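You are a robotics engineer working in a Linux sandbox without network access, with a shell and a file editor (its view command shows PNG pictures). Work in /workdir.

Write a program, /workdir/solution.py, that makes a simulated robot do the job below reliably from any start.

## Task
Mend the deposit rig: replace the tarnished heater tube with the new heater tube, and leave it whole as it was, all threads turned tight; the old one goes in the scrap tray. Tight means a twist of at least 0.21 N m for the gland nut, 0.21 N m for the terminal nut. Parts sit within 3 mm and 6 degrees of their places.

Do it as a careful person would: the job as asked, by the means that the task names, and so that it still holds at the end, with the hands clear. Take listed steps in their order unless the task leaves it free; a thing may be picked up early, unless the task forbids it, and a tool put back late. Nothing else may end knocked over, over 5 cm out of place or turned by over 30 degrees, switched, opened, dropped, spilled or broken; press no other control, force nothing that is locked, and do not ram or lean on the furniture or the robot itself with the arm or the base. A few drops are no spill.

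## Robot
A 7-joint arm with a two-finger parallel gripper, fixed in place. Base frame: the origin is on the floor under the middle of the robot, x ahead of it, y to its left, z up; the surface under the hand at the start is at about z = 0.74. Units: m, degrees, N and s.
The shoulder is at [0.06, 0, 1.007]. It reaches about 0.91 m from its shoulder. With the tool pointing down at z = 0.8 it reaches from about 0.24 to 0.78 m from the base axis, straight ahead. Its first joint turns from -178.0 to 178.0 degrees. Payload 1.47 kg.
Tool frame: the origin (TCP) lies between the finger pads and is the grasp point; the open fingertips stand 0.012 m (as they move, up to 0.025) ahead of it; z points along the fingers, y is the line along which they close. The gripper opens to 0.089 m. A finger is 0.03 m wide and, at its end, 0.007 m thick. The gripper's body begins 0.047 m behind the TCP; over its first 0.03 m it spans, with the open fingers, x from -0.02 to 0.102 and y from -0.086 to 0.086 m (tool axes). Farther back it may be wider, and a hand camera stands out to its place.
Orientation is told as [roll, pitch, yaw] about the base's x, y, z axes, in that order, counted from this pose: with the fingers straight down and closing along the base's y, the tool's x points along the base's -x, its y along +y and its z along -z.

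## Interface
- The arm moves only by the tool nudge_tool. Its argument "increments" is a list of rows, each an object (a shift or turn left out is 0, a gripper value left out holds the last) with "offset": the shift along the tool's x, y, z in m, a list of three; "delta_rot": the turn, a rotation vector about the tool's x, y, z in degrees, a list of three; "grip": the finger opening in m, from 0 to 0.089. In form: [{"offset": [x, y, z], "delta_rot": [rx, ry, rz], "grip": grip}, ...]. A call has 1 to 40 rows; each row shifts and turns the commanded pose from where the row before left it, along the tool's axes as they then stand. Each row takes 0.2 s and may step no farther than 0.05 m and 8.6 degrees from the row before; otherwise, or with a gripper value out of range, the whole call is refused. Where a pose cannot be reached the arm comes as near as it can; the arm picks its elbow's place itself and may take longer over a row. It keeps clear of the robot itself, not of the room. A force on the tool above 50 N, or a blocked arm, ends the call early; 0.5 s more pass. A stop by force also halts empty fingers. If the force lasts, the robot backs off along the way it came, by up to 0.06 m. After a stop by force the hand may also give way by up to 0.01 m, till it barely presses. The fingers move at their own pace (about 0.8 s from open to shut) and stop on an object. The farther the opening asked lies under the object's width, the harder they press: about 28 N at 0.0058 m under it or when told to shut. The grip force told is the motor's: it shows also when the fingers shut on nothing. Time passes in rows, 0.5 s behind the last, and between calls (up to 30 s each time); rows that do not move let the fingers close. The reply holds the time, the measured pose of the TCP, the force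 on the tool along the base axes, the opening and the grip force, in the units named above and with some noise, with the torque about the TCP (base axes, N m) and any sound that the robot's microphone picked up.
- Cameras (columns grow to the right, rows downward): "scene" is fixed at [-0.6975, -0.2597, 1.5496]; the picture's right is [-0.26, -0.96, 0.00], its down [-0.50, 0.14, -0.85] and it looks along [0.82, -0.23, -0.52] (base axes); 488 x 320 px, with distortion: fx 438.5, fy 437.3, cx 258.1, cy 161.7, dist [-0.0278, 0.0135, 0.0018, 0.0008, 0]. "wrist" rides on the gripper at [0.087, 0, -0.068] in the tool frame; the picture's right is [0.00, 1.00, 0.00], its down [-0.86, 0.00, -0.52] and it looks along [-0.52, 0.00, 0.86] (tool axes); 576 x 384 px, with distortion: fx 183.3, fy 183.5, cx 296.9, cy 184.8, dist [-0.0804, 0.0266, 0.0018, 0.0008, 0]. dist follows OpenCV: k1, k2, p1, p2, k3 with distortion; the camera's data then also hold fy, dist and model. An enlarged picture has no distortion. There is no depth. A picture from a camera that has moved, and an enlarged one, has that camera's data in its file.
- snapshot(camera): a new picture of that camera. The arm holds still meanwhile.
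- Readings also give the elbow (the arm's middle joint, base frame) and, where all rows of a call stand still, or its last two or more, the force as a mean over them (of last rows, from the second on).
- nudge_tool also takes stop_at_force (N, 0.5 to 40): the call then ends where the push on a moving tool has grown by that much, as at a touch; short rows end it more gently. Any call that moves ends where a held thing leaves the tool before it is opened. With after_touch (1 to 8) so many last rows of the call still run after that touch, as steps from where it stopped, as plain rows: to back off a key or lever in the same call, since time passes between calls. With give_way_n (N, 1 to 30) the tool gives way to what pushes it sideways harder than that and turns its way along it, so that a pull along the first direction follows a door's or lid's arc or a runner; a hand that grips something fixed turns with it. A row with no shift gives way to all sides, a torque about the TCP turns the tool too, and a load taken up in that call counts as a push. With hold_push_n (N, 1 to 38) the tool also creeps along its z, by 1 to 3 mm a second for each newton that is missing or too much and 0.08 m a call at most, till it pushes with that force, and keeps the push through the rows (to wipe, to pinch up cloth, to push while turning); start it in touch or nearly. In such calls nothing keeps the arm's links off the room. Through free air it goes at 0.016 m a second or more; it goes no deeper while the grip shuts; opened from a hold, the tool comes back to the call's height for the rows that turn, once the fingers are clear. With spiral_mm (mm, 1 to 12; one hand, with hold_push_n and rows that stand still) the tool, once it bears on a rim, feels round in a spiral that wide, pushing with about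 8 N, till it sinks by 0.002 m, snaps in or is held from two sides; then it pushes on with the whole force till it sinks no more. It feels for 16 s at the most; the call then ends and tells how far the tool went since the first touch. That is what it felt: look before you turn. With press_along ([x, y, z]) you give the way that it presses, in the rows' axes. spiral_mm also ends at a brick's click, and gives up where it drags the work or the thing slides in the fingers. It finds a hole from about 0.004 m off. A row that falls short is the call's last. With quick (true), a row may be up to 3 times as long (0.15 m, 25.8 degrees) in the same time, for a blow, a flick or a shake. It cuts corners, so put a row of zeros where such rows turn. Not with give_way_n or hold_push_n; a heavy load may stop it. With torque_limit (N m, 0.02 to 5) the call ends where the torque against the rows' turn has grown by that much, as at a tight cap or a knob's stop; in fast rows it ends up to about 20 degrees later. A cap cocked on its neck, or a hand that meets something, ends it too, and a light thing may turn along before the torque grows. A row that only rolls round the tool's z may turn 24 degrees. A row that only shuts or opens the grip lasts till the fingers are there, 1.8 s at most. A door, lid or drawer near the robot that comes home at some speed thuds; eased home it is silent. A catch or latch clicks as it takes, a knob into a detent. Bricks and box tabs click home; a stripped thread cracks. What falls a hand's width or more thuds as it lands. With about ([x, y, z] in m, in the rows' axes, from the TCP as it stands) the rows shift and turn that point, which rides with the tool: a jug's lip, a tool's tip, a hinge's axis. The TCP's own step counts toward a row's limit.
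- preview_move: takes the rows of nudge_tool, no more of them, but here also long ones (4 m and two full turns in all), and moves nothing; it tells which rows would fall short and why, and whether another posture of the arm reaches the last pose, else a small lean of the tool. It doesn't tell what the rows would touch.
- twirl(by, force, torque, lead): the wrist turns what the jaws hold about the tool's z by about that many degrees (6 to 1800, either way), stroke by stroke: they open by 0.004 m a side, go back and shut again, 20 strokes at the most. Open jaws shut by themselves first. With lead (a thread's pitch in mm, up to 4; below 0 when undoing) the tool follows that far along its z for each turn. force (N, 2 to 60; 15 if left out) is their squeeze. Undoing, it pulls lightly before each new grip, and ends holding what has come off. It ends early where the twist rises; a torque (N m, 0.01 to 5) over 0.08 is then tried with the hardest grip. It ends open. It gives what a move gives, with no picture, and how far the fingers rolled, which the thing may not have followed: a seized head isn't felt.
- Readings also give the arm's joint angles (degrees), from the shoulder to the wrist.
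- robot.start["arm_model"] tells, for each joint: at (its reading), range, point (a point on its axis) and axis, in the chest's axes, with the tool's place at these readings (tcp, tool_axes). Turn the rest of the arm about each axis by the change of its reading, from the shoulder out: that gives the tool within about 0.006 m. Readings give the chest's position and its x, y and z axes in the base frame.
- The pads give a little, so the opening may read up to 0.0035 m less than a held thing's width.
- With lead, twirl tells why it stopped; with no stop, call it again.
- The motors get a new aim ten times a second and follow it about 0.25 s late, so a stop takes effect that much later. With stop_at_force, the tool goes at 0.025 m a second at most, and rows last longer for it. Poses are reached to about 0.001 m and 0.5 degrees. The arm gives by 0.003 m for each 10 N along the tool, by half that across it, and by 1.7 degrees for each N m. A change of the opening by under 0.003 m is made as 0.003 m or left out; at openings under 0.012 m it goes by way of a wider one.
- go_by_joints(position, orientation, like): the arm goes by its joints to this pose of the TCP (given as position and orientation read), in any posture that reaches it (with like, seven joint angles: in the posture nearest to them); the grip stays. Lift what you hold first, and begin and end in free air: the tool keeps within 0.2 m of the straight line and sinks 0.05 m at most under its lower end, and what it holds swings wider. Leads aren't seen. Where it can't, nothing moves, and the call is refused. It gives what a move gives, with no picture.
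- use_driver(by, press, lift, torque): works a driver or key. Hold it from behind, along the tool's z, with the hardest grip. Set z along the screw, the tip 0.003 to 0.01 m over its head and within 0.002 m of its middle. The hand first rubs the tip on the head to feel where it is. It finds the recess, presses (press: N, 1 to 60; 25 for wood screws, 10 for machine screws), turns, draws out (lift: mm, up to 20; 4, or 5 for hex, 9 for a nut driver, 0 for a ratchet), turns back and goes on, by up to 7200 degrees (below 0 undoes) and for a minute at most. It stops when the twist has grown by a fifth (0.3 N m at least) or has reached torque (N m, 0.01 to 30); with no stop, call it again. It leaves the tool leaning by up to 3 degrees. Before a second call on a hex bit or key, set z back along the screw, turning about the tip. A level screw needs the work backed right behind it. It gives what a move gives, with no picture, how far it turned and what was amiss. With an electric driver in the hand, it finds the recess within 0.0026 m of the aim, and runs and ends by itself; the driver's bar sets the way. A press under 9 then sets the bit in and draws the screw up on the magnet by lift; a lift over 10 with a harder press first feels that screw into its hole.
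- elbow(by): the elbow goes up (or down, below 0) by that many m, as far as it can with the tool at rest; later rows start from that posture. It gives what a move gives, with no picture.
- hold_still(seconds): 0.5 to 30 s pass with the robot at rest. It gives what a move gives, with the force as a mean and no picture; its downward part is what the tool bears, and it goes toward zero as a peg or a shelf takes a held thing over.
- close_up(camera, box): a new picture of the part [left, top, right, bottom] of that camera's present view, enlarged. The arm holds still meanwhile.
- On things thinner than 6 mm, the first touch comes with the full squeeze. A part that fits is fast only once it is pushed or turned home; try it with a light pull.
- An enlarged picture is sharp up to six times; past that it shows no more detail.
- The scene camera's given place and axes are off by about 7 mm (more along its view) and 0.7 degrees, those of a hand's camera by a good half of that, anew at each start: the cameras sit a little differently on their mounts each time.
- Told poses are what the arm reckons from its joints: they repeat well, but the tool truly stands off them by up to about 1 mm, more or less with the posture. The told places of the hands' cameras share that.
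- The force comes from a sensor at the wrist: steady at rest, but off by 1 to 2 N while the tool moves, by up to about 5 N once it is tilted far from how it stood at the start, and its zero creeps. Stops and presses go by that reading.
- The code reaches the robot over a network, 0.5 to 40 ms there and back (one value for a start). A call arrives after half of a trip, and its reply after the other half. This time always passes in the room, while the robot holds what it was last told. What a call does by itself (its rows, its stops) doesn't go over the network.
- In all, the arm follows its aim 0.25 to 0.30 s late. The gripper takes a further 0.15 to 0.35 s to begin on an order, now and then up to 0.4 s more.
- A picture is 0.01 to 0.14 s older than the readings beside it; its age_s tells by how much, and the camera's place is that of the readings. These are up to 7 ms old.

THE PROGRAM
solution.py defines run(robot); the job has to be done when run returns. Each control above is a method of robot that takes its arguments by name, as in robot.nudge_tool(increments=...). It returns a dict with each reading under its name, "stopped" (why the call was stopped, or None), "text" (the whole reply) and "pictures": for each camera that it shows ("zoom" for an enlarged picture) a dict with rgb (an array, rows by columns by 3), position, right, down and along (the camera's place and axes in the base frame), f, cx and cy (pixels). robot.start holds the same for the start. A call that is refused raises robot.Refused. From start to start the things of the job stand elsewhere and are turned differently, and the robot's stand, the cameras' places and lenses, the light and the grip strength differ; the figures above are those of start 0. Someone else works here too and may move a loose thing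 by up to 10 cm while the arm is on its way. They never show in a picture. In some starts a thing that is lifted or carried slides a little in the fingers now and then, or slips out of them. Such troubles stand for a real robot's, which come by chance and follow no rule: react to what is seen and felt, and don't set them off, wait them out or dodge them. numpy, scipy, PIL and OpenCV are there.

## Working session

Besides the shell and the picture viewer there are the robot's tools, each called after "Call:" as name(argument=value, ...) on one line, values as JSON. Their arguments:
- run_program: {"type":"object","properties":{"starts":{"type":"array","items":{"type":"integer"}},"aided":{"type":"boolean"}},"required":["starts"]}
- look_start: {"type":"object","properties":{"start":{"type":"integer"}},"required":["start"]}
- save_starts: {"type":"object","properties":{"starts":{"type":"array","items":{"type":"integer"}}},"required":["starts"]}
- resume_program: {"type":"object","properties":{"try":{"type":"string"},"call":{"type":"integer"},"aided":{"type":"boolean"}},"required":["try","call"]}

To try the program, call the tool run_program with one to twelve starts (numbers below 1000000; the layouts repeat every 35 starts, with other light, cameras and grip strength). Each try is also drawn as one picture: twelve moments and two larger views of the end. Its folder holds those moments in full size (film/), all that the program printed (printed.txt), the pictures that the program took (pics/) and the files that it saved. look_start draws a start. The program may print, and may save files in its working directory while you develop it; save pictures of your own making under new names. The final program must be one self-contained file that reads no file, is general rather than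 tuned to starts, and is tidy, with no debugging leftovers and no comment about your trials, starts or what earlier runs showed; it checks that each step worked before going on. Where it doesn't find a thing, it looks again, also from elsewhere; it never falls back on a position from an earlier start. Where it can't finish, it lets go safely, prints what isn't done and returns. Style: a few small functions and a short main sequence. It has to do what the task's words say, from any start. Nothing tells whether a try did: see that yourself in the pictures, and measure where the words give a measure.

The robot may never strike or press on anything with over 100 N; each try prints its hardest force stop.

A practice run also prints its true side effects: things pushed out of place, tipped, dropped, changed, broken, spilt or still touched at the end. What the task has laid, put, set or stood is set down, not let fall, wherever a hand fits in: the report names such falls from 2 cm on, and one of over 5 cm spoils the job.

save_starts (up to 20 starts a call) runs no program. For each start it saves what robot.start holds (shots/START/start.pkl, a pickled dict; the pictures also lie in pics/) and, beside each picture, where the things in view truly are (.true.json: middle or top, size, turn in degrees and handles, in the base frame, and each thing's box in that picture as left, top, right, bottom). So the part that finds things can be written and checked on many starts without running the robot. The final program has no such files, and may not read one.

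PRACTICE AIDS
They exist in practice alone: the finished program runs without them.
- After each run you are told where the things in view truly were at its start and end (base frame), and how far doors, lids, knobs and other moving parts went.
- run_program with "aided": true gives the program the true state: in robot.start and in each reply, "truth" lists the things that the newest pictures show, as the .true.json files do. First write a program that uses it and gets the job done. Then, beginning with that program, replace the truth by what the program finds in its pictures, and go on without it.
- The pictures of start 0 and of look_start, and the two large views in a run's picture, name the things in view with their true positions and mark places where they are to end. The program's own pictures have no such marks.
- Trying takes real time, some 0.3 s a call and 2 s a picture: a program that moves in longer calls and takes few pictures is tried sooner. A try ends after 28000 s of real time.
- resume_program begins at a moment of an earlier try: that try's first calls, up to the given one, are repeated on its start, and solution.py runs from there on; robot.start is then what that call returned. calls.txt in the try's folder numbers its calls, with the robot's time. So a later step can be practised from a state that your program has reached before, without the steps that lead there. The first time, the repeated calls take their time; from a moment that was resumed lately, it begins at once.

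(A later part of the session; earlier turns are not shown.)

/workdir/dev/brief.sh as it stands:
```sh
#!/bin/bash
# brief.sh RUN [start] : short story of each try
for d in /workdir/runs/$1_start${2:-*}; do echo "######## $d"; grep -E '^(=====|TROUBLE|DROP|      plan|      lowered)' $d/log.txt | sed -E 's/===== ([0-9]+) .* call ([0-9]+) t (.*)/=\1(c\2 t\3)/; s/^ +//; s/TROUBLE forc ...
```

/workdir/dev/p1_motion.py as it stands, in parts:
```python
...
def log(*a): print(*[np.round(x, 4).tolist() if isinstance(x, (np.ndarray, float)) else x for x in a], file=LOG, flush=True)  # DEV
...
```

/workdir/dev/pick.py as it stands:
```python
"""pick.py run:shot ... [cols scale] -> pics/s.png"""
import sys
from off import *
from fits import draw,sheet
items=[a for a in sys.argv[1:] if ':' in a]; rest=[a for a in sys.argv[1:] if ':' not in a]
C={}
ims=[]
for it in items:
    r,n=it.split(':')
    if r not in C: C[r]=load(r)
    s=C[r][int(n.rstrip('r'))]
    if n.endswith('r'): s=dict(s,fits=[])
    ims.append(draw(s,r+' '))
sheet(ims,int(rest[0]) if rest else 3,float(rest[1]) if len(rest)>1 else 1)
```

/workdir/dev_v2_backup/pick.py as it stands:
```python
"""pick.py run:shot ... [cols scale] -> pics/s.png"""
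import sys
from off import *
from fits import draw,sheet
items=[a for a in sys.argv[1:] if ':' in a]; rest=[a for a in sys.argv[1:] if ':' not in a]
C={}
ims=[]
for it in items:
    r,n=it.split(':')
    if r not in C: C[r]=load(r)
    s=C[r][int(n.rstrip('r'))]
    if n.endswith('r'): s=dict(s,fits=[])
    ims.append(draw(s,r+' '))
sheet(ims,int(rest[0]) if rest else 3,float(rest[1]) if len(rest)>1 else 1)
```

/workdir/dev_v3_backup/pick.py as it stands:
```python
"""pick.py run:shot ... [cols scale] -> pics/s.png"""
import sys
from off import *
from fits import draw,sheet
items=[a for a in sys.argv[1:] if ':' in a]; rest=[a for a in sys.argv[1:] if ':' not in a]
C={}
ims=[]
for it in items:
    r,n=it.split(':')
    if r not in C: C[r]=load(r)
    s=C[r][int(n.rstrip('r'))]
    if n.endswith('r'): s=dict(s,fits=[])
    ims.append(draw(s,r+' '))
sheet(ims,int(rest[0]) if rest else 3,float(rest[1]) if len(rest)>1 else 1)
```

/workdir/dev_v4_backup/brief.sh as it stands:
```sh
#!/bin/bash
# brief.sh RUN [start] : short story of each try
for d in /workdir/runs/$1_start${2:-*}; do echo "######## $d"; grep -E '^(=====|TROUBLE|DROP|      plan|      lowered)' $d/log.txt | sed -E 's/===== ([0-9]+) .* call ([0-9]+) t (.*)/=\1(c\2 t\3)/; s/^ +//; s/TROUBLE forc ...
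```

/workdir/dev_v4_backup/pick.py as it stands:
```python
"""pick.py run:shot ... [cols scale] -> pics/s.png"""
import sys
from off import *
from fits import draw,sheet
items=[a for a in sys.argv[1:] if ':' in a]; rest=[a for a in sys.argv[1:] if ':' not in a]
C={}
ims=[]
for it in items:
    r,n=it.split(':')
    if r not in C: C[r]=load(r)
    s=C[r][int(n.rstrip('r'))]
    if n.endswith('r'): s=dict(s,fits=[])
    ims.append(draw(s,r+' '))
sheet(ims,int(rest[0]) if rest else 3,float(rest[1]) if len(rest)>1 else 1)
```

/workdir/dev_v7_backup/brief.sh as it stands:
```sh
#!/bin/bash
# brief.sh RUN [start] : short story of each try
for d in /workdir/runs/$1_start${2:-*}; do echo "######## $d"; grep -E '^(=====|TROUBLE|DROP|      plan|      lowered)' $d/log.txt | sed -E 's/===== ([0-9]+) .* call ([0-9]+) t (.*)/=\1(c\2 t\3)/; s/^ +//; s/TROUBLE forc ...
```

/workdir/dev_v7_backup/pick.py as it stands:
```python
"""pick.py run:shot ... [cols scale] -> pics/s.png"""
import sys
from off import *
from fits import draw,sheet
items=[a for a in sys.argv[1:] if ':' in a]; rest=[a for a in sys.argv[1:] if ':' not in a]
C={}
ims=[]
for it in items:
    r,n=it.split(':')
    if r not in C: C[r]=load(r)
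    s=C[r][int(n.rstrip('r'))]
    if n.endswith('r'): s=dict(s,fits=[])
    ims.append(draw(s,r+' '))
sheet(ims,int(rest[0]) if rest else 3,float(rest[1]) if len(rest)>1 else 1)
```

```bash
cd /workdir; for s in 114 115 117 120 121 124; do bash dev/brief.sh 033 $s | cut -c1-1500; done
```

```text
######## /workdir/runs/033_start114
=2(c65 t306.8);plan 4 4 uv [-0.141, -0.24] side 0 lean 0 top 1 ;DROP bus bar at uv [-0.1395, -0.2389] z 0.7997;
=3(c89 t365.3);plan 15 10 uv [-0.14, -0.065] side 94 lean 0 top 1 ;DROP gland nut at uv [-0.1401, -0.065] z 0.8748;
=5(c146 t585.4);DROP tarnished tube at uv [0.0001, -0.1409] z 1.0042;plan 154 150 uv [-0.003, -0.111] side -89 lean 0 top 0 ;low 0.7474
=6(c288 t829.3);DROP new tube at uv [-0.0001, 0.0] z 1.0153;
=7(c335 t898.6);plan 0 0 uv [-0.14, -0.1] side 0 lean 0 top 1 ready;DROP insulator bush at uv [-0.0638, -0.0461] z 0.9626;plan 18 7 uv [-0.067, -0.058] side -150 lean 0 top 1 ready;low 0.9148;low 0.9064;low 0.8645;low 0.8444;TROUBLE the insulator bush is not seated;plan 246 200 uv [0.201, 0.098] side 4 lean -45 top 0 ;TROUBLE a move was stopped: stopped in row 6: the arm was blocked;plan 253 158 uv [0.215, 0.099] side -176 lean 8 top 0 ;plan 19 13 uv [-0.14, -0.098] side 94 lean 8 top 0 ;low 0.7463;plan 14 10 uv [-0.137, -0.111] side -86 lean 17 top 0 ready;TROUBLE the insulator bush is not in the fingers;plan 79 52 uv [-0.154, -0.19] side -109 lean 30 top 0 ready;TROUBLE the insulator bush is not in the fingers;plan 90 64 uv [-0.154, -0.191] side 74 lean -30 top 0 ready;TROUBLE a pose is out of reach;plan 113 38 uv [-0.155, -0.197] side -106 lean 30 top 0 ready;TROUBLE a pose is out of reach;plan 127 50 uv [-0.156, -0.198] side 73 lean -30 top 0 ready;TROUBLE a pose is out of reach;plan 136 70 uv [-0.156, -0.198] side 74 lean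 -45 top 0 ready;low 0.9089;TROUBLE the insulator bush is not in the fingers;plan 222 185 uv [-0.155, -0.191] side -82 lean 30 top 0 ;TROUBLE the insulator bush is not in the fingers;
Not done: put back the insulator bush; put back the gland nut; put back the bus bar; put back the terminal nut; check that the tarnished tube is still in the tray
######## /workdir/runs/033_start115
=5(c117 t540.4);DROP tarnished tube at uv [-0.0068, -0.013] z 0.9663;low 0.7567
=8(c222 t720.3);plan 0 0 uv [-0.138, -0.102] side 0 lean 0 top 1 ready;DROP gland nut at uv [-0.063, -0.0475] z 0.9592;plan 60 40 uv [0.029, -0.063] side -90 lean 17 top 1 ready;low 0.8434;TROUBLE the gland nut is not on its thread;TROUBLE the gland nut was not found;TROUBLE the gland nut was not found;TROUBLE the gland nut was not found;TROUBLE the gland nut was not found;TROUBLE the gland nut was not found;TROUBLE the gland nut was not found;TROUBLE the gland nut was not found;TROUBLE the gland nut was not found;
Not done: put back the gland nut; put back the bus bar; put back the terminal nut; check that the tarnished tube is still in the tray
######## /workdir/runs/033_start117
=1(c44 t81.2);plan 17 9 uv [-0.14, 0.04] side 165 lean 0 top 1 ;DROP terminal nut at uv [-0.1398, 0.0402] z 0.9222;
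=3(c87 t332.6);plan 20 13 uv [-0.14, -0.1] side 131 lean 0 top 1 ;DROP gland nut at uv [-0.1394, -0.1006] z 0.9659;
=6(c159 t585.2);DROP new tube at uv [0.0005, -0.0] z 1.0399;
=7(c204 t649.2);plan 0 0 uv [-0.139, -0.171] side 0 lean 0 top 1 ready;DROP insulator bush at uv [-0.0851, -0.1067] z 0.9624;plan 0 0 uv [-0.089, -0.108] side 0 lean 0 top 1 ready;TROUBLE a move was stopped: stopped in row 9: the held thing left the tool;TROUBLE the insulator bush was not found;TROUBLE the insulator bush was not found;TROUBLE the insulator bush was not found;TROUBLE the insulator bush was not found;TROUBLE the insulator bush was not found;TROUBLE the insulator bush was not found;TROUBLE the insulator bush was not found;TROUBLE the insulator bush was not found;
Not done: put back the insulator bush; put back the gland nut; put back the bus bar; put back the terminal nut; check that the tarnished tube is still in the tray
######## /workdir/runs/033_start120
=1(c44 t83.5);plan 15 9 uv [-0.14, 0.041] side 118 lean 0 top 1 ;DROP terminal nut at uv [-0.1403, 0.0393] z 0.961;
=2(c91 t356.1);plan 5 5 uv [-0.14, -0.275] side 0 lean 0 top 1 ;DROP bus bar at uv [-0.03, -0.1202] z 0.9571;
=3(c113 t406.6);plan 16 10 uv [-0.14, -0.065] side 116 lean 0 top 1 ;DROP gland nut at uv [-0.1399, -0.0652] z 0.9138;
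=4(c159 t616.3);plan 4 4 uv [-0.141, -0.1] side 0 lean 0 top 1 ;DROP insulator bush at uv [-0.0977, -0.07] z 0.9669;
=9(c340 t1029.3);plan 49 40 uv [-0.034, -0.095] side 15 lean -45 top 1 ready;low 0.9142;low 0.8905;TROUBLE the bus bar is not seated;plan 181 178 uv [0.081, 0.087] side 58 lean 0 top 0 ;TROUBLE the fingers met something at the bus bar;plan 1400 195 uv [0.093, 0.053] side 0 lean 17 top 0 ;TROUBLE a move was stopped: stopped in row 5: the force on the tool passed its limit at 52 N (the readings are from after the stop);plan 179 168 uv [0.014, -0.098] side -117 lean 0 top 0 ;TROUBLE the fingers met something at the bus bar;plan 176 159 uv [0.02, -0.093] side -115 lean 0 top 0 ;TROUBLE the fingers met something at the bus bar;plan 173 167 uv [0.014, -0.088] side -114 lean 8 top 0 ;TROUBLE the fingers met something at the bus bar;plan 202 177 uv [0.007, -0.102] side -114 lean 8 top 0 ;TROUBLE the bus bar is not in the fingers;plan 177 167 uv [0.024, -0.087] side -114 lean 8 top 0 ;TROUBLE the fingers met something at the bus bar;plan 192 186 uv [0.046, -0.085] side -115 lean 8 top 0 ;TROUBLE a move was stopped: stopped in row 5: the force on the tool passed its limit at 56 N (the readings are from after the stop);plan 194 168 uv [0.015, -0.107] side -116 lean 0 top 0 ;TROUBLE the fingers met something at the bus bar;
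Not done: put back the bus bar; put back the terminal nut; check that the tarnished tube is still in the tray
######## /workdir/runs/033_start121
=5(c117 t554.2);DROP tarnished tube at uv [-0.0108, -0.0073] z 1.0825;low 0.7579
=8(c219 t727.2);plan 0 0 uv [-0.14, -0.065] side 0 lean 0 top 1 ready;DROP gland nut at uv [0.0002, -0.0002] z 0.959;TROUBLE the gland nut was not found;TROUBLE the gland nut was not found;TROUBLE the gland nut was not found;TROUBLE the gland nut was not found;TROUBLE the gland nut was not found;TROUBLE the gland nut was not found;TROUBLE the gland nut was not found;TROUBLE the gland nut was not found;TROUBLE the gland nut was not found;
Not done: put back the gland nut; put back the bus bar; put back the terminal nut; check that the tarnished tube is still in the tray
######## /workdir/runs/033_start124
=2(c65 t305.8);plan 4 4 uv [-0.14, -0.24] side 0 lean 0 top 1 ;DROP bus bar at uv [0.0049, -0.0624] z 0.9573;
=4(c111 t718.6);plan 8 8 uv [-0.14, -0.17] side 0 lean 0 top 1 ;DROP insulator bush at uv [-0.0532, -0.0634] z 0.9658;
=5(c148 t764.9);DROP tarnished tube at uv [-0.0118, -0.0358] z 1.066;plan 1078 178 uv [0.078, 0.048] side 45 lean 17 top 0 ;TROUBLE the fingers met something at the tarnished tube;plan 1165 178 uv [0.078, 0.047] side 45 lean 17 top 0 ;TROUBLE the fingers met something at the tarnished tube;plan 1275 178 uv [0.078, 0.047] side 45 lean 17 top 0 ;TROUBLE the fingers met something at the tarnished tube;plan 1364 178 uv [0.078, 0.047] side 45 lean 17 top 0 ;TROUBLE the fingers met something at the tarnished tube;plan 1477 178 uv [0.078, 0.048] side 45 lean 17 top 0 ;TROUBLE the fingers met something at the tarnished tube;plan 1565 178 uv [0.078, 0.048] side 45 lean 17 top 0 ;TROUBLE the fingers met something at the tarnished tube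;plan 1674 178 uv [0.078, 0.047] side 45 lean 17 top 0 ;TROUBLE the fingers met something at the tarnished tube;plan 1767 173 uv [0.031, -0.0] side 45 lean 0 top 0 ;TROUBLE a move was stopped: stopped in row 5: the force on the tool passed its limit at 50 N (the readings are from after the stop);plan 1772 173 uv [0.031, -0.0] side -135 lean 0 top 0 ;TROUBLE a move was stopped: stopped in row 4: the force on the tool passed its limit at 50 N (the readings are from after the stop);
Not done: put the tarnished tube in the scrap tray; fit the new tube; put back the insulator bush; put back the gland nut; put back the bus bar; put back the terminal nut; check that the tarnished tube is still in the tray
```

```bash
cd /workdir; f() { awk "/^===== $2 /,0" runs/033_start$1/log.txt | grep -v '^   \.' | grep -v streaks | cut -c1-235 | head -$3; }; echo 114; f 114 7 22; echo 115; f 115 8 22; echo 120; f 120 9 22
```

```text
114
===== 7 put back the insulator bush call 335 t 898.6
      sight 70 0.7478 0.8793 [0.3697, -0.2308, 0.7398] z [0.0098, -0.007, 0.9999] yaw -0.9426
   seen insulator bush [0.3697, -0.2308, 0.7398] [[0.51, -0.13, 0.865], [0.857, 0.874], 0.0, 0]
      plan 0 0 uv [-0.14, -0.1] side 0 lean 0 top 1 ready
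DROP insulator bush at uv [-0.0638, -0.0461] z 0.9626
TROUBLE forced drop
      sight 72 0.7466 0.898 [0.4457, -0.1865, 0.7397] z [0.0107, -0.0154, 0.9998] yaw -0.3592
   seen insulator bush [0.4457, -0.1865, 0.7397] [[0.51, -0.13, 0.865], [0.857, 0.874], 0.0, 0]
      plan 18 7 uv [-0.067, -0.058] side -150 lean 0 top 1 ready
      hold 73 insulator bush 0.7284 was [-3.7336, -0.0, 29.7542] is [-4.4174, 0.1195, 29.7525] z [0.0067, 0.0025, -1.0] [0.5107, -0.13, 0.9328] [[0.51, -0.13, 0.865], [0.857, 0.874], 0.0, 0]
      lowered insulator bush [0.512, -0.1301, 0.9148]
      lowered insulator bush [0.5174, -0.1329, 0.9064]
      lowered insulator bush [0.5192, -0.1294, 0.8645]
      lowered insulator bush [0.5279, -0.1247, 0.8444]
      sight 74 0.4427 0.0 [0.5111, -0.1305, 0.8519] z [0.0, 0.0, 1.0] yaw 0.2099
   seen insulator bush None [[0.51, -0.13, 0.865], [0.857, 0.874], 0.0, 0]
      sight 75 0.426 0.0 [0.5089, -0.1301, 0.8541] z [0.0, 0.0, 1.0] yaw 0.2099
   seen insulator bush None [[0.51, -0.13, 0.865], [0.857, 0.874], 0.0, 0]
TROUBLE the insulator bush is not seated
      sight 77 0.4156 0.0 [0.5108, -0.1304, 0.8514] z [0.0, 0.0, 1.0] yaw 0.2099
   seen insulator bush None [[0.51, -0.13, 0.865], [0.857, 0.874], 0.0, 0]
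      sight 78 0.3629 0.0 [0.5088, -0.1331, 0.907] z [0.0, 0.0, 1.0] yaw 0.2099
115
===== 8 put back the gland nut call 222 t 720.3
      sight 32 0.7198 0.9266 [0.3109, -0.4255, 0.7397] z [0.0007, -0.0012, 1.0] yaw 3.8008
   seen gland nut [0.3109, -0.4255, 0.7397] [[0.311, -0.425, 0.753], [0.74, 0.765], 70.0, 0]
      plan 0 0 uv [-0.138, -0.102] side 0 lean 0 top 1 ready
DROP gland nut at uv [-0.063, -0.0475] z 0.9592
TROUBLE forced drop
      sight 34 0.2949 0.0 [0.4275, -0.4354, 0.7553] z [-0.4796, -0.8757, -0.0567] yaw 82.92
   seen gland nut None [[0.469, -0.505, 0.763], [0.75, 0.775], 33.0, 0]
      sight 35 0.1792 0.0 [0.4815, -0.4531, 0.8505] z [0.0, 0.0, 1.0] yaw -45.3057
   seen gland nut None [[0.469, -0.505, 0.763], [0.75, 0.775], 33.0, 0]
      sight 36 0.2176 0.0 [0.4834, -0.4484, 0.9037] z [0.0, 0.0, 1.0] yaw -45.3057
   seen gland nut None [[0.469, -0.505, 0.763], [0.75, 0.775], 33.0, 0]
   hints 37 [[0.4756, -0.5071, 0.75]] [[0.469, -0.505, 0.763], [0.75, 0.775], 33.0, 0]
      sight 38 0.7737 0.8896 [0.4685, -0.5048, 0.7479] z [-0.0036, -0.008, 1.0] yaw -0.003
   seen gland nut [0.4685, -0.5048, 0.7479] [[0.469, -0.505, 0.763], [0.75, 0.775], 33.0, 0]
      plan 60 40 uv [0.029, -0.063] side -90 lean 17 top 1 ready
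      hold 39 gland nut 0.7559 was [-8.8613, -0.0, 33.0242] is [-9.0368, 0.2074, 30.1601] z [-0.2993, -0.0007, -0.9542] [0.4616, -0.4323, 0.9354] [[0.461, -0.432, 0.947], [0.934, 0.96], 122.0, 0]
      lowered gland nut [0.4622, -0.4335, 0.8434]
      sight 40 0.1879 0.0 [0.4838, -0.4561, 0.8556] z [0.0, 0.0, 1.0] yaw -45.3057
   seen gland nut None [[0.132, -0.185, 0.06], [0.042, 0.079], -66.0, 90]
      sight 41 0.2074 0.0 [0.484, -0.449, 0.9019] z [0.0, 0.0, 1.0] yaw -45.3057
   seen gland nut None [[0.132, -0.185, 0.06], [0.042, 0.079], -66.0, 90]
120
===== 9 put back the bus bar call 340 t 1029.3
      sight 58 0.8483 0.9502 [0.533, -0.0732, 0.7395] z [0.0249, -0.0329, 0.9991] yaw 15.1555
   seen bus bar [0.533, -0.0732, 0.7395] [[0.533, -0.074, 0.745], [0.74, 0.75], 16.0, 0]
      plan 49 40 uv [-0.034, -0.095] side 15 lean -45 top 1 ready
      hold 59 bus bar 0.6882 was [-16.2793, -0.0, 25.9119] is [-15.9128, -0.0908, 24.7089] z [0.689, -0.0004, -0.7248] [0.6147, 0.0205, 0.9339] [[0.615, 0.021, 0.938], [0.932, 0.944], 58.0, 1]
      lowered bus bar [0.615, 0.0205, 0.9142]
      lowered bus bar [0.6144, 0.0197, 0.8905]
      sight 60 0.3479 0.3768 [0.6117, 0.0205, 0.8959] z [0.0, 0.0, 1.0] yaw -1.4077
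   seen bus bar None [[0.614, 0.02, 0.895], [0.89, 0.9], 58.0, 0]
      sight 61 0.3595 0.3659 [0.6111, 0.0204, 0.8966] z [0.0, 0.0, 1.0] yaw -1.5844
   seen bus bar None [[0.614, 0.02, 0.895], [0.89, 0.9], 58.0, 0]
TROUBLE the bus bar is not seated
      sight 63 0.2972 0.2936 [0.618, 0.0204, 0.8954] z [0.0, 0.0, 1.0] yaw 1.2206
   seen bus bar None [[0.614, 0.02, 0.895], [0.89, 0.9], 58.0, 0]
      sight 64 0.3311 0.3516 [0.611, 0.0208, 0.8975] z [0.0, 0.0, 1.0] yaw -0.774
   seen bus bar None [[0.614, 0.02, 0.895], [0.89, 0.9], 58.0, 0]
   hints 65 [[0.6149, 0.091, 0.75]] [[0.614, 0.02, 0.895], [0.89, 0.9], 58.0, 0]
      sight 66 0.732 0.4688 [0.625, 0.0731, 0.7507] z [-0.838, 0.5328, 0.1178] yaw -121.9976
   seen bus bar [0.625, 0.0731, 0.7507] [[0.614, 0.02, 0.895], [0.89, 0.9], 58.0, 0]
      sight 67 0.7514 0.4567 [0.6155, 0.0582, 0.7509] z [-0.8373, 0.5332, 0.121] yaw -122.0123
   seen bus bar [0.6155, 0.0582, 0.7509] [[0.614, 0.02, 0.895], [0.89, 0.9], 58.0, 0]
      plan 181 178 uv [0.081, 0.087] side 58 lean 0 top 0 
```

```bash
cd /workdir; awk '/^===== 8 /,0' runs/033_start121/log.txt | grep -v '^   \.' | grep -v streaks | cut -c1-200 | head -14; awk '/^===== 5 /,0' runs/033_start124/log.txt | grep -E 'seen|sight|plan|TROUBLE|STOP' | cut -c1-200 | head -24;  awk '/^===== 7 /,0' runs/033_start114/log.txt | grep -vE 'sight|streaks|hints|None' | awk '/plan 246/,0' | cut -c1-250 | sed -E 's/F \[[^]]*\] T \[[^]]*\]//; s/^   \.  //' | grep -B3 -E 'TROUBLE' | head -60
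```

```text
===== 8 put back the gland nut call 219 t 727.2
      sight 32 0.737 0.959 [0.3696, -0.2945, 0.7397] z [0.0065, -0.0054, 1.0] yaw -5.198
   seen gland nut [0.3696, -0.2945, 0.7397] [[0.369, -0.295, 0.753], [0.74, 0.765], -135.0, 0]
      plan 0 0 uv [-0.14, -0.065] side 0 lean 0 top 1 ready
DROP gland nut at uv [0.0002, -0.0002] z 0.959
TROUBLE forced drop
      sight 34 0.4481 0.0004 [0.5272, -0.2462, 0.7708] z [0.1424, 0.9897, -0.0113] yaw -95.7652
   seen gland nut None [[0.501, -0.233, 0.912], [0.889, 0.935], -122.0, 57]
      sight 35 0.1835 0.0103 [0.5059, -0.2271, 0.857] z [0.0, 0.0, 1.0] yaw 0.247
   seen gland nut None [[0.501, -0.233, 0.912], [0.889, 0.934], -120.0, 57]
      sight 36 0.3517 0.8163 [0.5056, -0.2306, 0.8954] z [0.0, 0.0, 1.0] yaw 0.247
   seen gland nut None [[0.501, -0.232, 0.912], [0.889, 0.935], -124.0, 57]
   hints 37 [[0.4931, -0.1393, 0.75]] [[0.501, -0.232, 0.912], [0.889, 0.935], -124.0, 57]
      sight 38 0.0847 0.0 [0.5075, -0.1487, 0.755] z [0.5302, -0.8479, 0.0008] yaw -58.5907
      sight 26 0.7622 None [0.561, -0.2798, 0.7553] z [0.0, 0.0, 1.0] yaw -0.0782
   seen tarnished tube [0.561, -0.2798, 0.7553] [[0.56, -0.28, 0.835], [0.754, 0.915], 0.0, 0]
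TROUBLE forced drop
      sight 28 0.5452 None [0.5047, -0.3751, 0.751] z [0.6904, 0.7234, -0.0022] yaw -133.7569
   seen tarnished tube [0.5047, -0.3751, 0.751] [[0.623, -0.247, 0.753], [0.749, 0.757], 135.0, 90]
      sight 29 0.5577 None [0.499, -0.3322, 0.7507] z [0.9999, 0.0055, -0.0142] yaw -179.7483
   seen tarnished tube [0.499, -0.3322, 0.7507] [[0.623, -0.247, 0.753], [0.749, 0.757], 135.0, 90]
      sight 30 0.1094 None [0.5627, -0.2791, 0.7506] z [0.0, 0.0, 1.0] yaw -0.0782
   seen tarnished tube None [[0.623, -0.247, 0.753], [0.749, 0.757], 135.0, 90]
      sight 31 0.1141 None [0.561, -0.277, 0.7832] z [0.0, 0.0, 1.0] yaw -0.0782
   seen tarnished tube None [[0.623, -0.247, 0.753], [0.749, 0.757], 135.0, 90]
      sight 33 0.6032 None [0.4997, -0.3707, 0.7434] z [0.972, 0.2349, 0.006] yaw 12.3672
   seen tarnished tube [0.4997, -0.3707, 0.7434] [[0.623, -0.247, 0.753], [0.749, 0.757], 135.0, 90]
      sight 34 0.6563 None [0.503, -0.3705, 0.7451] z [0.9723, 0.2278, 0.052] yaw 2.8532
   seen tarnished tube [0.503, -0.3705, 0.7451] [[0.623, -0.247, 0.753], [0.749, 0.757], 135.0, 90]
      sight 35 0.4623 None [0.6534, -0.4398, 0.7431] z [-0.9018, 0.4322, 0.0071] yaw 156.5455
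   seen tarnished tube [0.6534, -0.4398, 0.7431] [[0.623, -0.247, 0.753], [0.749, 0.757], 135.0, 90]
      sight 36 0.4821 None [0.6525, -0.4349, 0.7431] z [-0.899, 0.438, 0.0037] yaw 154.6345
   seen tarnished tube [0.6525, -0.4349, 0.7431] [[0.623, -0.247, 0.753], [0.749, 0.757], 135.0, 90]
      sight 37 0.445 None [0.5192, -0.3326, 0.7509] z [0.0746, 0.997, -0.0181] yaw -92.4488
   seen tarnished tube None [[0.623, -0.247, 0.753], [0.749, 0.757], 135.0, 90]
      sight 38 0.3869 None [0.5217, -0.2924, 0.7427] z [0.0025, 0.9992, -0.041] yaw -90.0998
   seen tarnished tube None [[0.623, -0.247, 0.753], [0.749, 0.757], 135.0, 90]
      sight 40 0.3982 None [0.6861, -0.1954, 0.743] z [-0.1733, 0.9849, 0.0004] yaw 100.3471
t 1019.7 [0.7284, -0.0306, 0.9847] [-0.1, 0.0, 90.2]  w 0.0308 0.0 q [-13, 47, 24, 47, -17, 88, 94]  
t 1024.1 [0.71, -0.031, 0.9844] [0.0, 44.9, -175.7]  w 0.0308 0.1 q [-49, 20, 45, 117, -31, 5, 14]  
t 1026.2 [0.7101, -0.0313, 0.8109] [0.1, 45.0, -175.7]  w 0.0308 0.0 q [-5, 37, -7, 117, -36, -22, 26] STOP stopped in row 6: the arm was blocked the forearm leant on something, up to 27 N | stops so f
TROUBLE a move was stopped: stopped in row 6: the arm was blocked
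--
t 1087.8 [0.3726, -0.242, 0.8098] [0.0, -17.2, 94.7]  w 0.0308 0.0 q [-161, -23, 116, 130, 36, 60, 15]  stops so far: 1
t 1090.0 [0.3729, -0.242, 0.7698] [0.0, -17.2, 94.7]  w 0.0308 0.0 q [-163, -32, 118, 130, 47, 60, 8]  stops so far: 1
t 1091.4 [0.373, -0.2419, 0.7697] [0.0, -17.2, 94.7]  w 0.0 22.5 q [-163, -32, 118, 130, 47, 60, 8]  stops so far: 1
TROUBLE the insulator bush is not in the fingers
--
t 1131.1 [0.3563, -0.3211, 0.8105] [-0.3, -30.0, 71.9]  w 0.0308 0.1 q [-175, -61, 100, 112, 70, 101, 7]  stops so far: 1
t 1133.3 [0.3566, -0.3204, 0.7704] [-0.2, -30.0, 71.9]  w 0.0308 0.1 q [-175, -72, 98, 112, 79, 106, 4]  stops so far: 1
t 1134.7 [0.3565, -0.3205, 0.7705] [-0.2, -30.0, 71.9]  w 0.0099 28.3 q [-175, -72, 98, 112, 79, 106, 4]  stops so far: 1
TROUBLE the insulator bush is not in the fingers
--
t 1156.3 [0.357, -0.3217, 0.8099] [-0.2, 30.1, -106.1]  w 0.0312 0.0 q [-176, -65, 98, 111, 71, 105, -175]  stops so far: 1
t 1157.4 [0.3579, -0.3199, 0.7998] [-0.2, 30.1, -106.1]  w 0.0312 0.0 q [-175, -65, 99, 111, 72, 104, -176]  out of reach, approached as far as the arm can: row 2 (row 2: joint 1, 7 at its end (1 is at
t 1157.4 [0.3579, -0.3199, 0.7998] [-0.2, 30.1, -106.1]  w 0.0312 0.0 q [-175, -65, 99, 111, 72, 104, -176]  out of reach, approached as far as the arm can: row 2 (row 2: joint 1, 7 at its end (1 is at
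TROUBLE a pose is out of reach
--
t 1177.4 [0.3542, -0.3289, 0.9849] [0.2, -30.0, 74.0]  w 0.0312 0.1 q [-176, -51, 86, 98, 57, 118, 13]  stops so far: 1
t 1178.8 [0.3552, -0.3285, 0.8575] [-0.2, -29.8, 74.2]  w 0.0312 0.1 q [-176, -70, 88, 108, 72, 115, 4]  out of reach, approached as far as the arm can: row 4 (row 4: joint 1 at its end (1 is at the sho
t 1178.8 [0.3552, -0.3285, 0.8575] [-0.2, -29.8, 74.2]  w 0.0312 0.1 q [-176, -70, 88, 108, 72, 115, 4]  out of reach, approached as far as the arm can: row 4 (row 4: joint 1 at its end (1 is at the sho
TROUBLE a pose is out of reach
--
t 1198.0 [0.3544, -0.3287, 0.9853] [0.0, 29.8, -106.3]  w 0.0312 0.1 q [-175, -33, 98, 100, 45, 105, -157]  stops so far: 1
t 1199.9 [0.3551, -0.3264, 0.8227] [-0.1, 29.9, -106.4]  w 0.0312 0.1 q [-176, -66, 95, 110, 71, 108, -176]  out of reach, approached as far as the arm can: row 5 (row 5: joint 1, 7 at its end (1 is at
t 1199.9 [0.3551, -0.3264, 0.8227] [-0.1, 29.9, -106.4]  w 0.0312 0.1 q [-176, -66, 95, 110, 71, 108, -176]  out of reach, approached as far as the arm can: row 5 (row 5: joint 1, 7 at its end (1 is at
TROUBLE a pose is out of reach
--
t 1250.6 [0.4843, -0.1488, 0.9124] [-0.2, -35.7, 41.3]  w 0.0 22.1 q [-128, -59, 76, 134, 87, 98, 55] STOP stopped in row 3: the held thing left the tool the tool went since the first touch: [-0.0045, 0.
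t 1253.9 [0.4855, -0.1494, 0.8776] [-0.2, -36.2, 39.9]  w 0.0 22.0 q [-130, -60, 81, 136, 92, 95, 53] STOP stopped in row 14: the force on the tool changed by as much as was asked stops so far: 1
t 1253.9 [0.4855, -0.1494, 0.8776] [-0.2, -36.2, 39.9]  w 0.0 22.0 q [-130, -60, 81, 136, 92, 95, 53] STOP stopped in row 14: the force on the tool changed by as much as was asked stops so far: 1
TROUBLE the insulator bush is not in the fingers
--
t 1304.7 [0.3557, -0.3213, 0.8107] [0.1, -30.1, 98.0]  w 0.0328 0.0 q [-76, 29, 25, 108, 3, 72, 29]  stops so far: 1
t 1306.9 [0.3554, -0.3208, 0.7708] [0.1, -30.0, 98.0]  w 0.0328 0.2 q [-76, 33, 25, 109, 1, 66, 29]  stops so far: 1
t 1308.3 [0.3554, -0.3207, 0.7708] [0.1, -30.0, 98.0]  w 0.0097 28.2 q [-76, 33, 25, 109, 1, 66, 29]  stops so far: 1
TROUBLE the insulator bush is not in the fingers
```

```bash
cd /workdir; awk '/^===== 5 /,0' runs/033_start124/log.txt | grep -E 'plan' -B4 | cut -c1-200 | head -12;  awk '/^===== 7 /,0' runs/033_start114/log.txt | grep -vE 'streaks|hints|None' | awk '/plan 246/,0' | grep -E 'plan|seen|sight' | cut -c1-200 | head -40; awk '/^===== 7 /,0' runs/033_start114/log.txt | awk '/plan 246/,/plan 14 10/' | grep '^   \.' | sed -E 's/F \[[^]]*\] T \[[^]]*\]//; s/^   \.  //' | cut -c1-150 | awk 'NR%2==1'; cd dev; python pick.py 033_start121:33r 033_start121:36r 033_start121:37r 033_start124:27r 033_start124:32r 033_start120:66 3 1
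```

```text
   .  t 899.5 [0.5602, -0.4301, 0.9997] [0.0, -0.1, 89.9] F [0.4, 0.1, 0.5] T [-0.04, 0.07, 0.01] w 0.0159 0.0 q [-28, 45, -28, 49, 20, 89, 42]  
   .  t 900.5 [0.5602, -0.4301, 0.9997] [0.0, -0.1, 89.9] F [0.1, 0.0, 0.4] T [-0.03, 0.03, 0.0] w 0.0159 0.1 q [-28, 45, -28, 49, 20, 89, 42]  
      sight 44 0.7008 None [0.6017, -0.5296, 0.74] z [0.0, 0.0, 1.0] yaw -89.879
tray [[0.6, -0.53, 0.751], [0.74, 0.762], -90.0, 0]
      plan 1078 178 uv [0.078, 0.048] side 45 lean 17 top 0 
--
   .  t 927.9 [0.56, -0.4297, 0.9999] [0.1, 0.0, 90.0] F [0.1, 0.1, 0.3] T [-0.06, 0.02, 0.01] w 0.038 0.0 q [-27, 45, -28, 50, 20, 89, 42]  
   .  t 928.9 [0.56, -0.4296, 0.9998] [0.1, 0.0, 90.0] F [0.0, 0.1, 0.3] T [-0.06, 0.01, 0.01] w 0.038 0.0 q [-27, 45, -28, 50, 20, 89, 42]  
      sight 47 0.7001 None [0.6017, -0.5295, 0.74] z [0.0, 0.0, 1.0] yaw -89.9385
tray [[0.6, -0.53, 0.751], [0.74, 0.762], -90.0, 0]
      plan 1165 178 uv [0.078, 0.047] side 45 lean 17 top 0 
--
      plan 246 200 uv [0.201, 0.098] side 4 lean -45 top 0 
      sight 82 0.6761 0.9281 [0.719, -0.0309, 0.7469] z [0.9974, 0.0702, -0.0176] yaw -177.1237
   seen insulator bush [0.719, -0.0309, 0.7469] [[0.51, -0.13, 0.865], [0.857, 0.874], 0.0, 0]
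      plan 253 158 uv [0.215, 0.099] side -176 lean 8 top 0 
      plan 19 13 uv [-0.14, -0.098] side 94 lean 8 top 0 
      sight 83 0.6639 0.8894 [0.371, -0.2224, 0.7472] z [0.0774, -0.997, -0.0062] yaw 93.7576
   seen insulator bush [0.371, -0.2224, 0.7472] [[0.51, -0.13, 0.865], [0.857, 0.874], 0.0, 0]
      plan 14 10 uv [-0.137, -0.111] side -86 lean 17 top 0 ready
      sight 85 0.0684 0.0 [0.3641, -0.2335, 0.7475] z [0.1641, -0.9864, -0.0005] yaw 99.3656
      sight 86 0.4213 0.0 [0.512, -0.13, 0.8532] z [0.0, 0.0, 1.0] yaw 0.2099
      sight 87 0.3624 0.0 [0.5098, -0.133, 0.9081] z [0.0, 0.0, 1.0] yaw 0.2099
      sight 89 0.737 0.692 [0.3569, -0.3195, 0.7465] z [-0.3162, -0.9487, -0.0064] yaw 72.9995
   seen insulator bush [0.3569, -0.3195, 0.7465] [[0.51, -0.13, 0.865], [0.857, 0.874], 0.0, 0]
      plan 79 52 uv [-0.154, -0.19] side -109 lean 30 top 0 ready
      sight 91 0.6619 0.9208 [0.3568, -0.3205, 0.7473] z [-0.2747, -0.9611, 0.0293] yaw -95.2583
   seen insulator bush [0.3568, -0.3205, 0.7473] [[0.51, -0.13, 0.865], [0.857, 0.874], 0.0, 0]
      plan 90 64 uv [-0.154, -0.191] side 74 lean -30 top 0 ready
      sight 93 0.664 0.9003 [0.3572, -0.3204, 0.7478] z [-0.2787, -0.9604, 0.0039] yaw -105.7126
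   seen insulator bush [0.3572, -0.3204, 0.7478] [[0.51, -0.13, 0.865], [0.857, 0.874], 0.0, 0]
      plan 113 38 uv [-0.155, -0.197] side -106 lean 30 top 0 ready
      sight 95 0.6564 0.8993 [0.3566, -0.3207, 0.7474] z [-0.2811, -0.9596, 0.0128] yaw -101.0293
   seen insulator bush [0.3566, -0.3207, 0.7474] [[0.51, -0.13, 0.865], [0.857, 0.874], 0.0, 0]
      plan 127 50 uv [-0.156, -0.198] side 73 lean -30 top 0 ready
      sight 97 0.6829 0.9006 [0.3565, -0.3204, 0.7474] z [-0.2731, -0.9619, 0.0134] yaw -100.5601
   seen insulator bush [0.3565, -0.3204, 0.7474] [[0.51, -0.13, 0.865], [0.857, 0.874], 0.0, 0]
      plan 136 70 uv [-0.156, -0.198] side 74 lean -45 top 0 ready
      sight 100 0.4887 0.0 [0.4671, -0.1429, 0.7553] z [0.35, 0.936, -0.0373] yaw -97.1563
      sight 101 0.396 0.0 [0.5123, -0.1301, 0.854] z [0.0, 0.0, 1.0] yaw 0.2099
      sight 102 0.3694 0.0 [0.5094, -0.1329, 0.9084] z [0.0, 0.0, 1.0] yaw 0.2099
      sight 105 0.7181 0.8325 [0.3647, -0.3283, 0.7488] z [-0.9898, -0.1425, -0.0031] yaw 8.1284
   seen insulator bush [0.3647, -0.3283, 0.7488] [[0.51, -0.13, 0.865], [0.857, 0.874], 0.0, 0]
      plan 222 185 uv [-0.155, -0.191] side -82 lean 30 top 0 
t 1019.7 [0.7284, -0.0306, 0.9847] [-0.1, 0.0, 90.2]  w 0.0308 0.0 q [-13, 47, 24, 47, -17, 88, 94]  
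t 1026.2 [0.7101, -0.0313, 0.8109] [0.1, 45.0, -175.7]  w 0.0308 0.0 q [-5, 37, -7, 117, -36, -22, 26] STOP stopped in row 6: the arm was blocked the 
t 1028.3 [0.7099, -0.0312, 0.8108] [0.0, 45.0, -175.7]  w 0.0308 0.0 q [-5, 37, -6, 117, -36, -22, 26]  the forearm leant on something, up to 4 N | st
t 1032.0 [0.711, -0.0301, 0.9843] [0.0, 44.9, -175.7]  w 0.0469 0.0 q [-50, 20, 46, 117, -35, 6, 18]  stops so far: 1
t 1035.1 [0.7287, -0.0294, 0.9845] [-0.1, -0.2, -179.4]  w 0.0469 0.0 q [-19, 52, 41, 45, -31, 92, 8]  stops so far: 1
t 1040.9 [0.7276, -0.0297, 0.9847] [-0.1, -0.3, -179.4]  w 0.0308 0.1 q [-20, 51, 41, 46, -31, 91, 8]  stops so far: 1
t 1048.1 [0.725, -0.0302, 0.8084] [0.0, -8.0, 3.9]  w 0.0308 0.1 q [-42, 61, 60, 81, -58, 62, -158]  stops so far: 1
t 1051.4 [0.725, -0.0294, 0.7685] [0.0, -8.0, 4.0]  w 0.0147 27.6 q [-41, 65, 58, 81, -61, 59, -157]  stops so far: 1
t 1056.2 [0.7246, -0.0296, 0.9578] [0.0, -8.0, 4.0]  w 0.0147 28.1 q [-41, 52, 67, 71, -49, 77, -164]  stops so far: 1
t 1065.3 [0.3706, -0.229, 0.805] [-0.1, -8.1, -85.9]  w 0.0147 27.7 q [-126, 24, 88, 146, -52, 39, -89]  stops so far: 1
t 1070.0 [0.3711, -0.2289, 0.7679] [-0.1, -8.1, -85.9]  w 0.0268 0.1 q [-111, 25, 72, 146, -60, 35, -83]  stops so far: 1
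t 1073.0 [0.3711, -0.2291, 0.9849] [0.1, -8.1, -85.9]  w 0.0268 0.0 q [-147, 39, 126, 133, -40, 74, -97]  stops so far: 1
t 1077.0 [0.3727, -0.2317, 0.9845] [-0.2, 0.0, -179.6]  w 0.0268 0.1 q [-154, 29, 126, 129, -24, 71, -16]  stops so far: 1
```

View /workdir/pics/s.png

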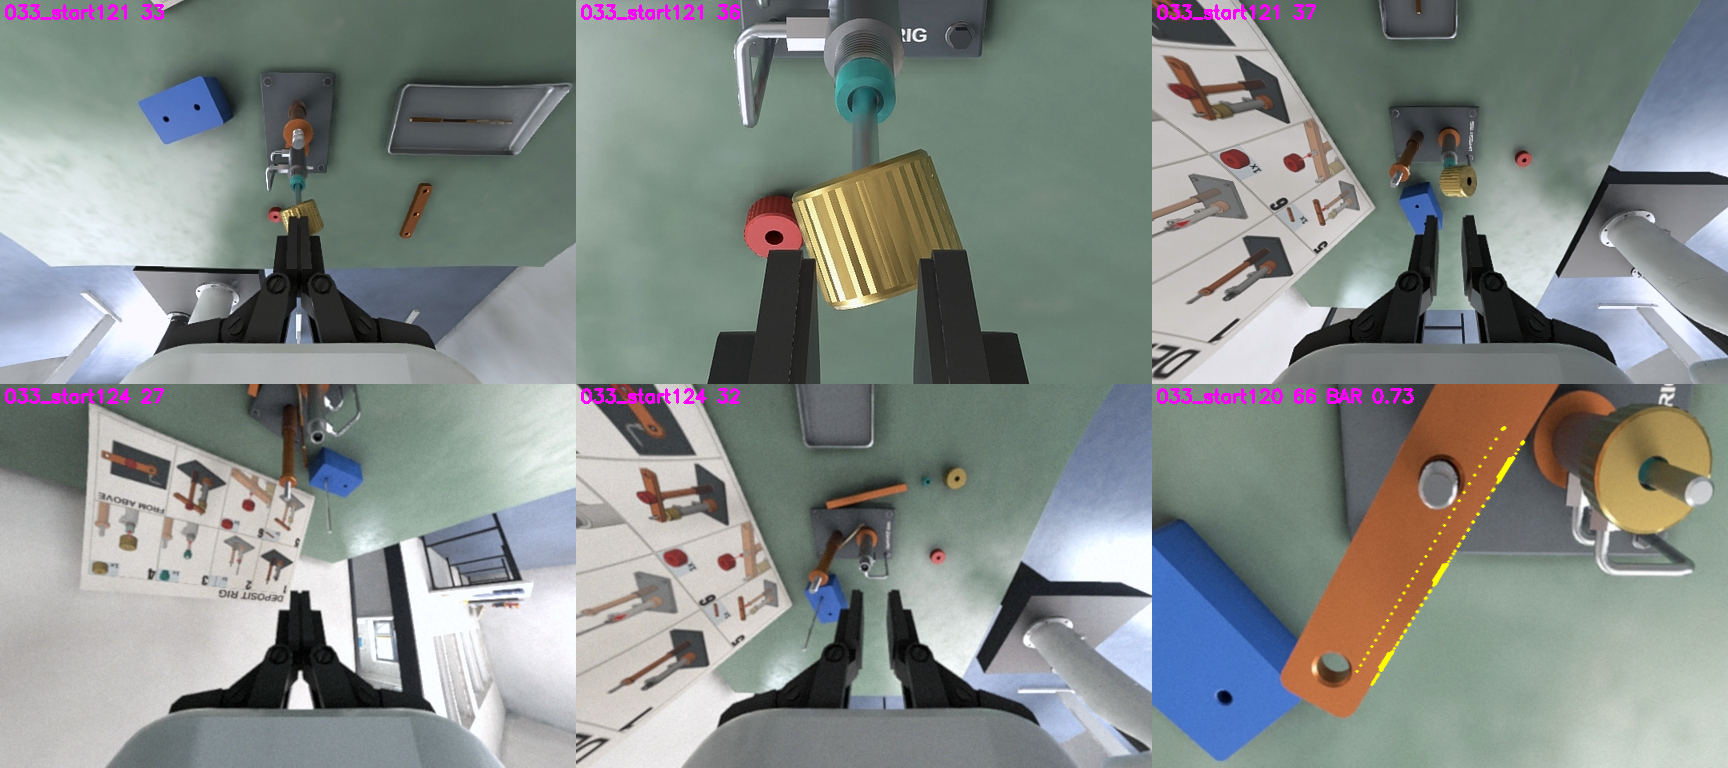

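```bash
cd /workdir; cat > dev/t17.py <<'E'
import re,glob,ast,numpy as np,sys
for run in sys.argv[1:]:
  for f in sorted(glob.glob(f'/workdir/runs/{run}_start*/log.txt')):
    step=0;out=[];tube=None
    for l in open(f):
        if l.startswith('====='): step=int(l.split()[1])
        m=re.match(r'   seen new tube (\[[^]]*\]) (\[.*\])',l)
        if m and step==6:
            p=ast.literal_eval(m[1]);t=ast.literal_eval(m[2]); tube=np.round((np.array(p)-[*t[0][:2],t[1][0]])*1000,1).tolist()
        m=re.match(r' +lowered (\D+) (\[.*\])',l)
        if m and 6<=step<=10: out.append(f'{step}:{ast.literal_eval(m[2])[2]}')
    print(f.split('/')[-2],tube,' '.join(out))
E
python dev/t17.py 029 032 033; awk '/^===== 5 /,0' runs/033_start124/log.txt | grep -A6 'plan 1078' | cut -c1-220
```

```text
029_start36 [1.2, 1.0, 1.0] 6:0.754 7:0.8739 7:0.86 8:0.8611 9:0.8989 9:0.8904 10:0.9131 10:0.9072
029_start38 [0.0, 0.1, 1.1] 6:0.7538 7:0.9147 7:0.8589 8:0.8612 9:0.8902 10:0.9076
029_start39 [0.7, -0.2, 0.9] 6:0.7541 7:0.9007 7:0.8589 8:0.8602 9:0.8897 10:0.9134 10:0.9072
029_start42 [0.8, -0.4, 1.8] 6:0.754 7:0.8782 7:0.8606 8:0.8622 9:0.8954 9:0.8915 10:0.9091
029_start47 [0.9, 0.1, 1.3] 6:0.7539 7:0.915 7:0.8598 8:0.861 9:0.8902 10:0.908
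029_start48 [0.9, 0.1, 1.0] 6:0.7538 7:0.9151 7:0.8594 8:0.8614 9:0.8903 10:0.9078
029_start49 [-0.1, -0.5, 0.5] 6:0.7546 7:0.8729 7:0.8596 8:0.8613 9:0.8901 10:0.9076
029_start50 [0.8, -0.6, 1.3] 6:0.773 7:0.9148 7:0.8597 8:0.8637 9:0.8904 10:0.9078
029_start51 [0.9, -0.2, 0.9] 6:0.7541 7:0.915 7:0.8602 8:0.8611 9:0.8904 10:0.9079
029_start52 [0.5, 0.1, 0.4] 6:0.7537 7:0.9144 7:0.8597 8:0.861 9:0.8902 10:0.9134 10:0.9075
029_start53 [0.7, -0.2, 1.4] 6:0.7542 7:0.9148 7:0.8594 8:0.8617 9:0.8905 10:0.9135 10:0.9073
029_start54 [-0.1, -0.1, 1.2] 6:0.7539 7:0.9146 7:0.8597 8:0.8612 9:0.911 9:0.8906 10:0.908
032_start105 [-0.8, -2.2, 1.7] 6:0.7536 7:0.9146 7:0.8594 8:0.8611 9:0.8903 10:0.9077
032_start106 [0.5, 0.4, 1.8] 6:0.754 7:0.9147 7:0.8603 8:0.8614 9:0.8902 10:0.9078
032_start107 [0.7, 0.2, 1.4] 6:0.7541 7:0.9053 7:0.8597 8:0.861 9:0.8904 10:0.9136 10:0.9078
032_start110 [1.1, 0.4, 1.7] 6:0.754 7:0.7342 7:0.8662 8:0.8611 9:0.8902 10:0.9077
032_start111 [2.2, -0.5, 2.3] 7:0.9143 7:0.8597 8:0.8611 9:0.89 10:0.9074
032_start112 [1.3, -0.6, 2.4] 6:0.7539 6:0.757 7:0.915 7:0.8601 8:0.8616 9:0.8907 10:0.9081
032_start14 [0.4, -0.6, 2.1] 6:0.7539 7:0.9146 7:0.8584 8:0.8612 9:0.8903 10:0.9077
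032_start84 [1.2, -1.4, 1.8] 6:0.7541 7:0.8656 7:0.8606 8:0.8613 9:0.8904 10:0.9076
032_start86 [0.2, 0.2, 2.1] 6:0.7539 7:0.9148 7:0.8596 8:0.8611 9:0.9098 9:0.8902 10:0.9079
032_start87 [0.8, -0.3, 2.1] 6:0.7541 7:0.753 7:0.8641 8:0.8612 9:0.8903 10:0.9076
032_start88 [0.1, 0.3, 1.3] 6:0.7539 7:0.9148 7:0.8596 8:0.8613 9:0.89 10:0.9078
032_start89 [0.7, 0.4, 1.6] 6:0.7456 6:0.7708 7:0.9149 7:0.8598 8:0.8613 9:0.8904 10:0.9078
033_start113 [0.5, 0.5, 2.2] 7:0.9149 7:0.8618 8:0.861 10:0.7533 10:0.9068
033_start114 [-164.7, -186.8, 11.9] 7:0.9148 7:0.9064 7:0.8645 7:0.8444 7:0.7463 7:0.9089
033_start115 [0.0, -1.2, 1.5] 6:0.7539 7:0.9147 7:0.8589 8:0.8434
033_start116 [0.5, -0.4, 0.2] 6:0.7447 6:0.766 7:0.7533 7:0.8602 8:0.7622 8:0.861 9:0.8903 10:0.9132 10:0.9075
033_start117 [1.0, 0.1, 1.4] 
033_start118 [137.6, -44.7, 11.3] 6:0.7539 7:0.8629 7:0.8596 8:0.7537 8:0.8609 9:0.8998 9:0.8906 10:0.907
033_start119 [0.0, -0.8, 1.0] 6:0.7524 7:0.9148 7:0.8598 8:0.8637 9:0.8985 9:0.8984 9:0.8986 9:0.8987 9:0.8986 9:0.7518 9:0.8908 10:0.9078
033_start120 [0.9, -0.4, 1.2] 6:0.7765 6:0.754 7:0.7527 7:0.8628 8:0.861 9:0.9142 9:0.8905
033_start121 [0.5, 0.7, 0.6] 6:0.7542 7:0.8595
033_start122 [1.4, 0.7, 0.7] 6:0.7538 7:0.7531 7:0.857 8:0.8612 9:0.89 10:0.9144 10:0.9077
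033_start123 [1.0, 0.0, 0.8] 6:0.745 6:0.7539 7:0.8607 8:0.861 9:0.8905 10:0.9079
033_start124 None 
      plan 1078 178 uv [0.078, 0.048] side 45 lean 17 top 0 
   .  t 901.6 [0.5602, -0.4301, 0.9997] [0.0, -0.1, 89.9] F [0.1, 0.1, 0.5] T [-0.05, 0.02, 0.01] w 0.022 0.1 q [-28, 45, -28, 49, 20, 89, 42]  
   .  t 906.4 [0.6384, -0.2325, 0.9845] [-0.2, -17.1, -134.8] F [0.2, 0.2, 0.3] T [-0.06, 0.03, 0.01] w 0.022 0.0 q [-9, 41, -13, 56, -7, 91, -64]  
   .  t 908.0 [0.6382, -0.2322, 0.8154] [0.0, -17.0, -134.5] F [0.0, 0.1, 0.5] T [-0.04, -0.01, 0.02] w 0.022 0.1 q [-9, 46, -11, 76, -8, 67, -59]  
   .  t 910.3 [0.6382, -0.2324, 0.7831] [0.0, -17.0, -134.5] F [-0.8, 0.8, 1.4] T [-0.04, 0.01, 0.02] w 0.0216 0.0 q [-9, 49, -11, 76, -8, 63, -59] STOP stopped in row 5: the force on the tool changed by as much as was a
TROUBLE the fingers met something at the tarnished tube
   .  t 911.4 [0.6384, -0.2326, 0.7832] [0.0, -17.0, -134.5] F [-0.3, 0.6, 0.6] T [-0.04, 0.0, 0.02] w 0.022 0.1 q [-9, 49, -11, 76, -8, 63, -59]  
```

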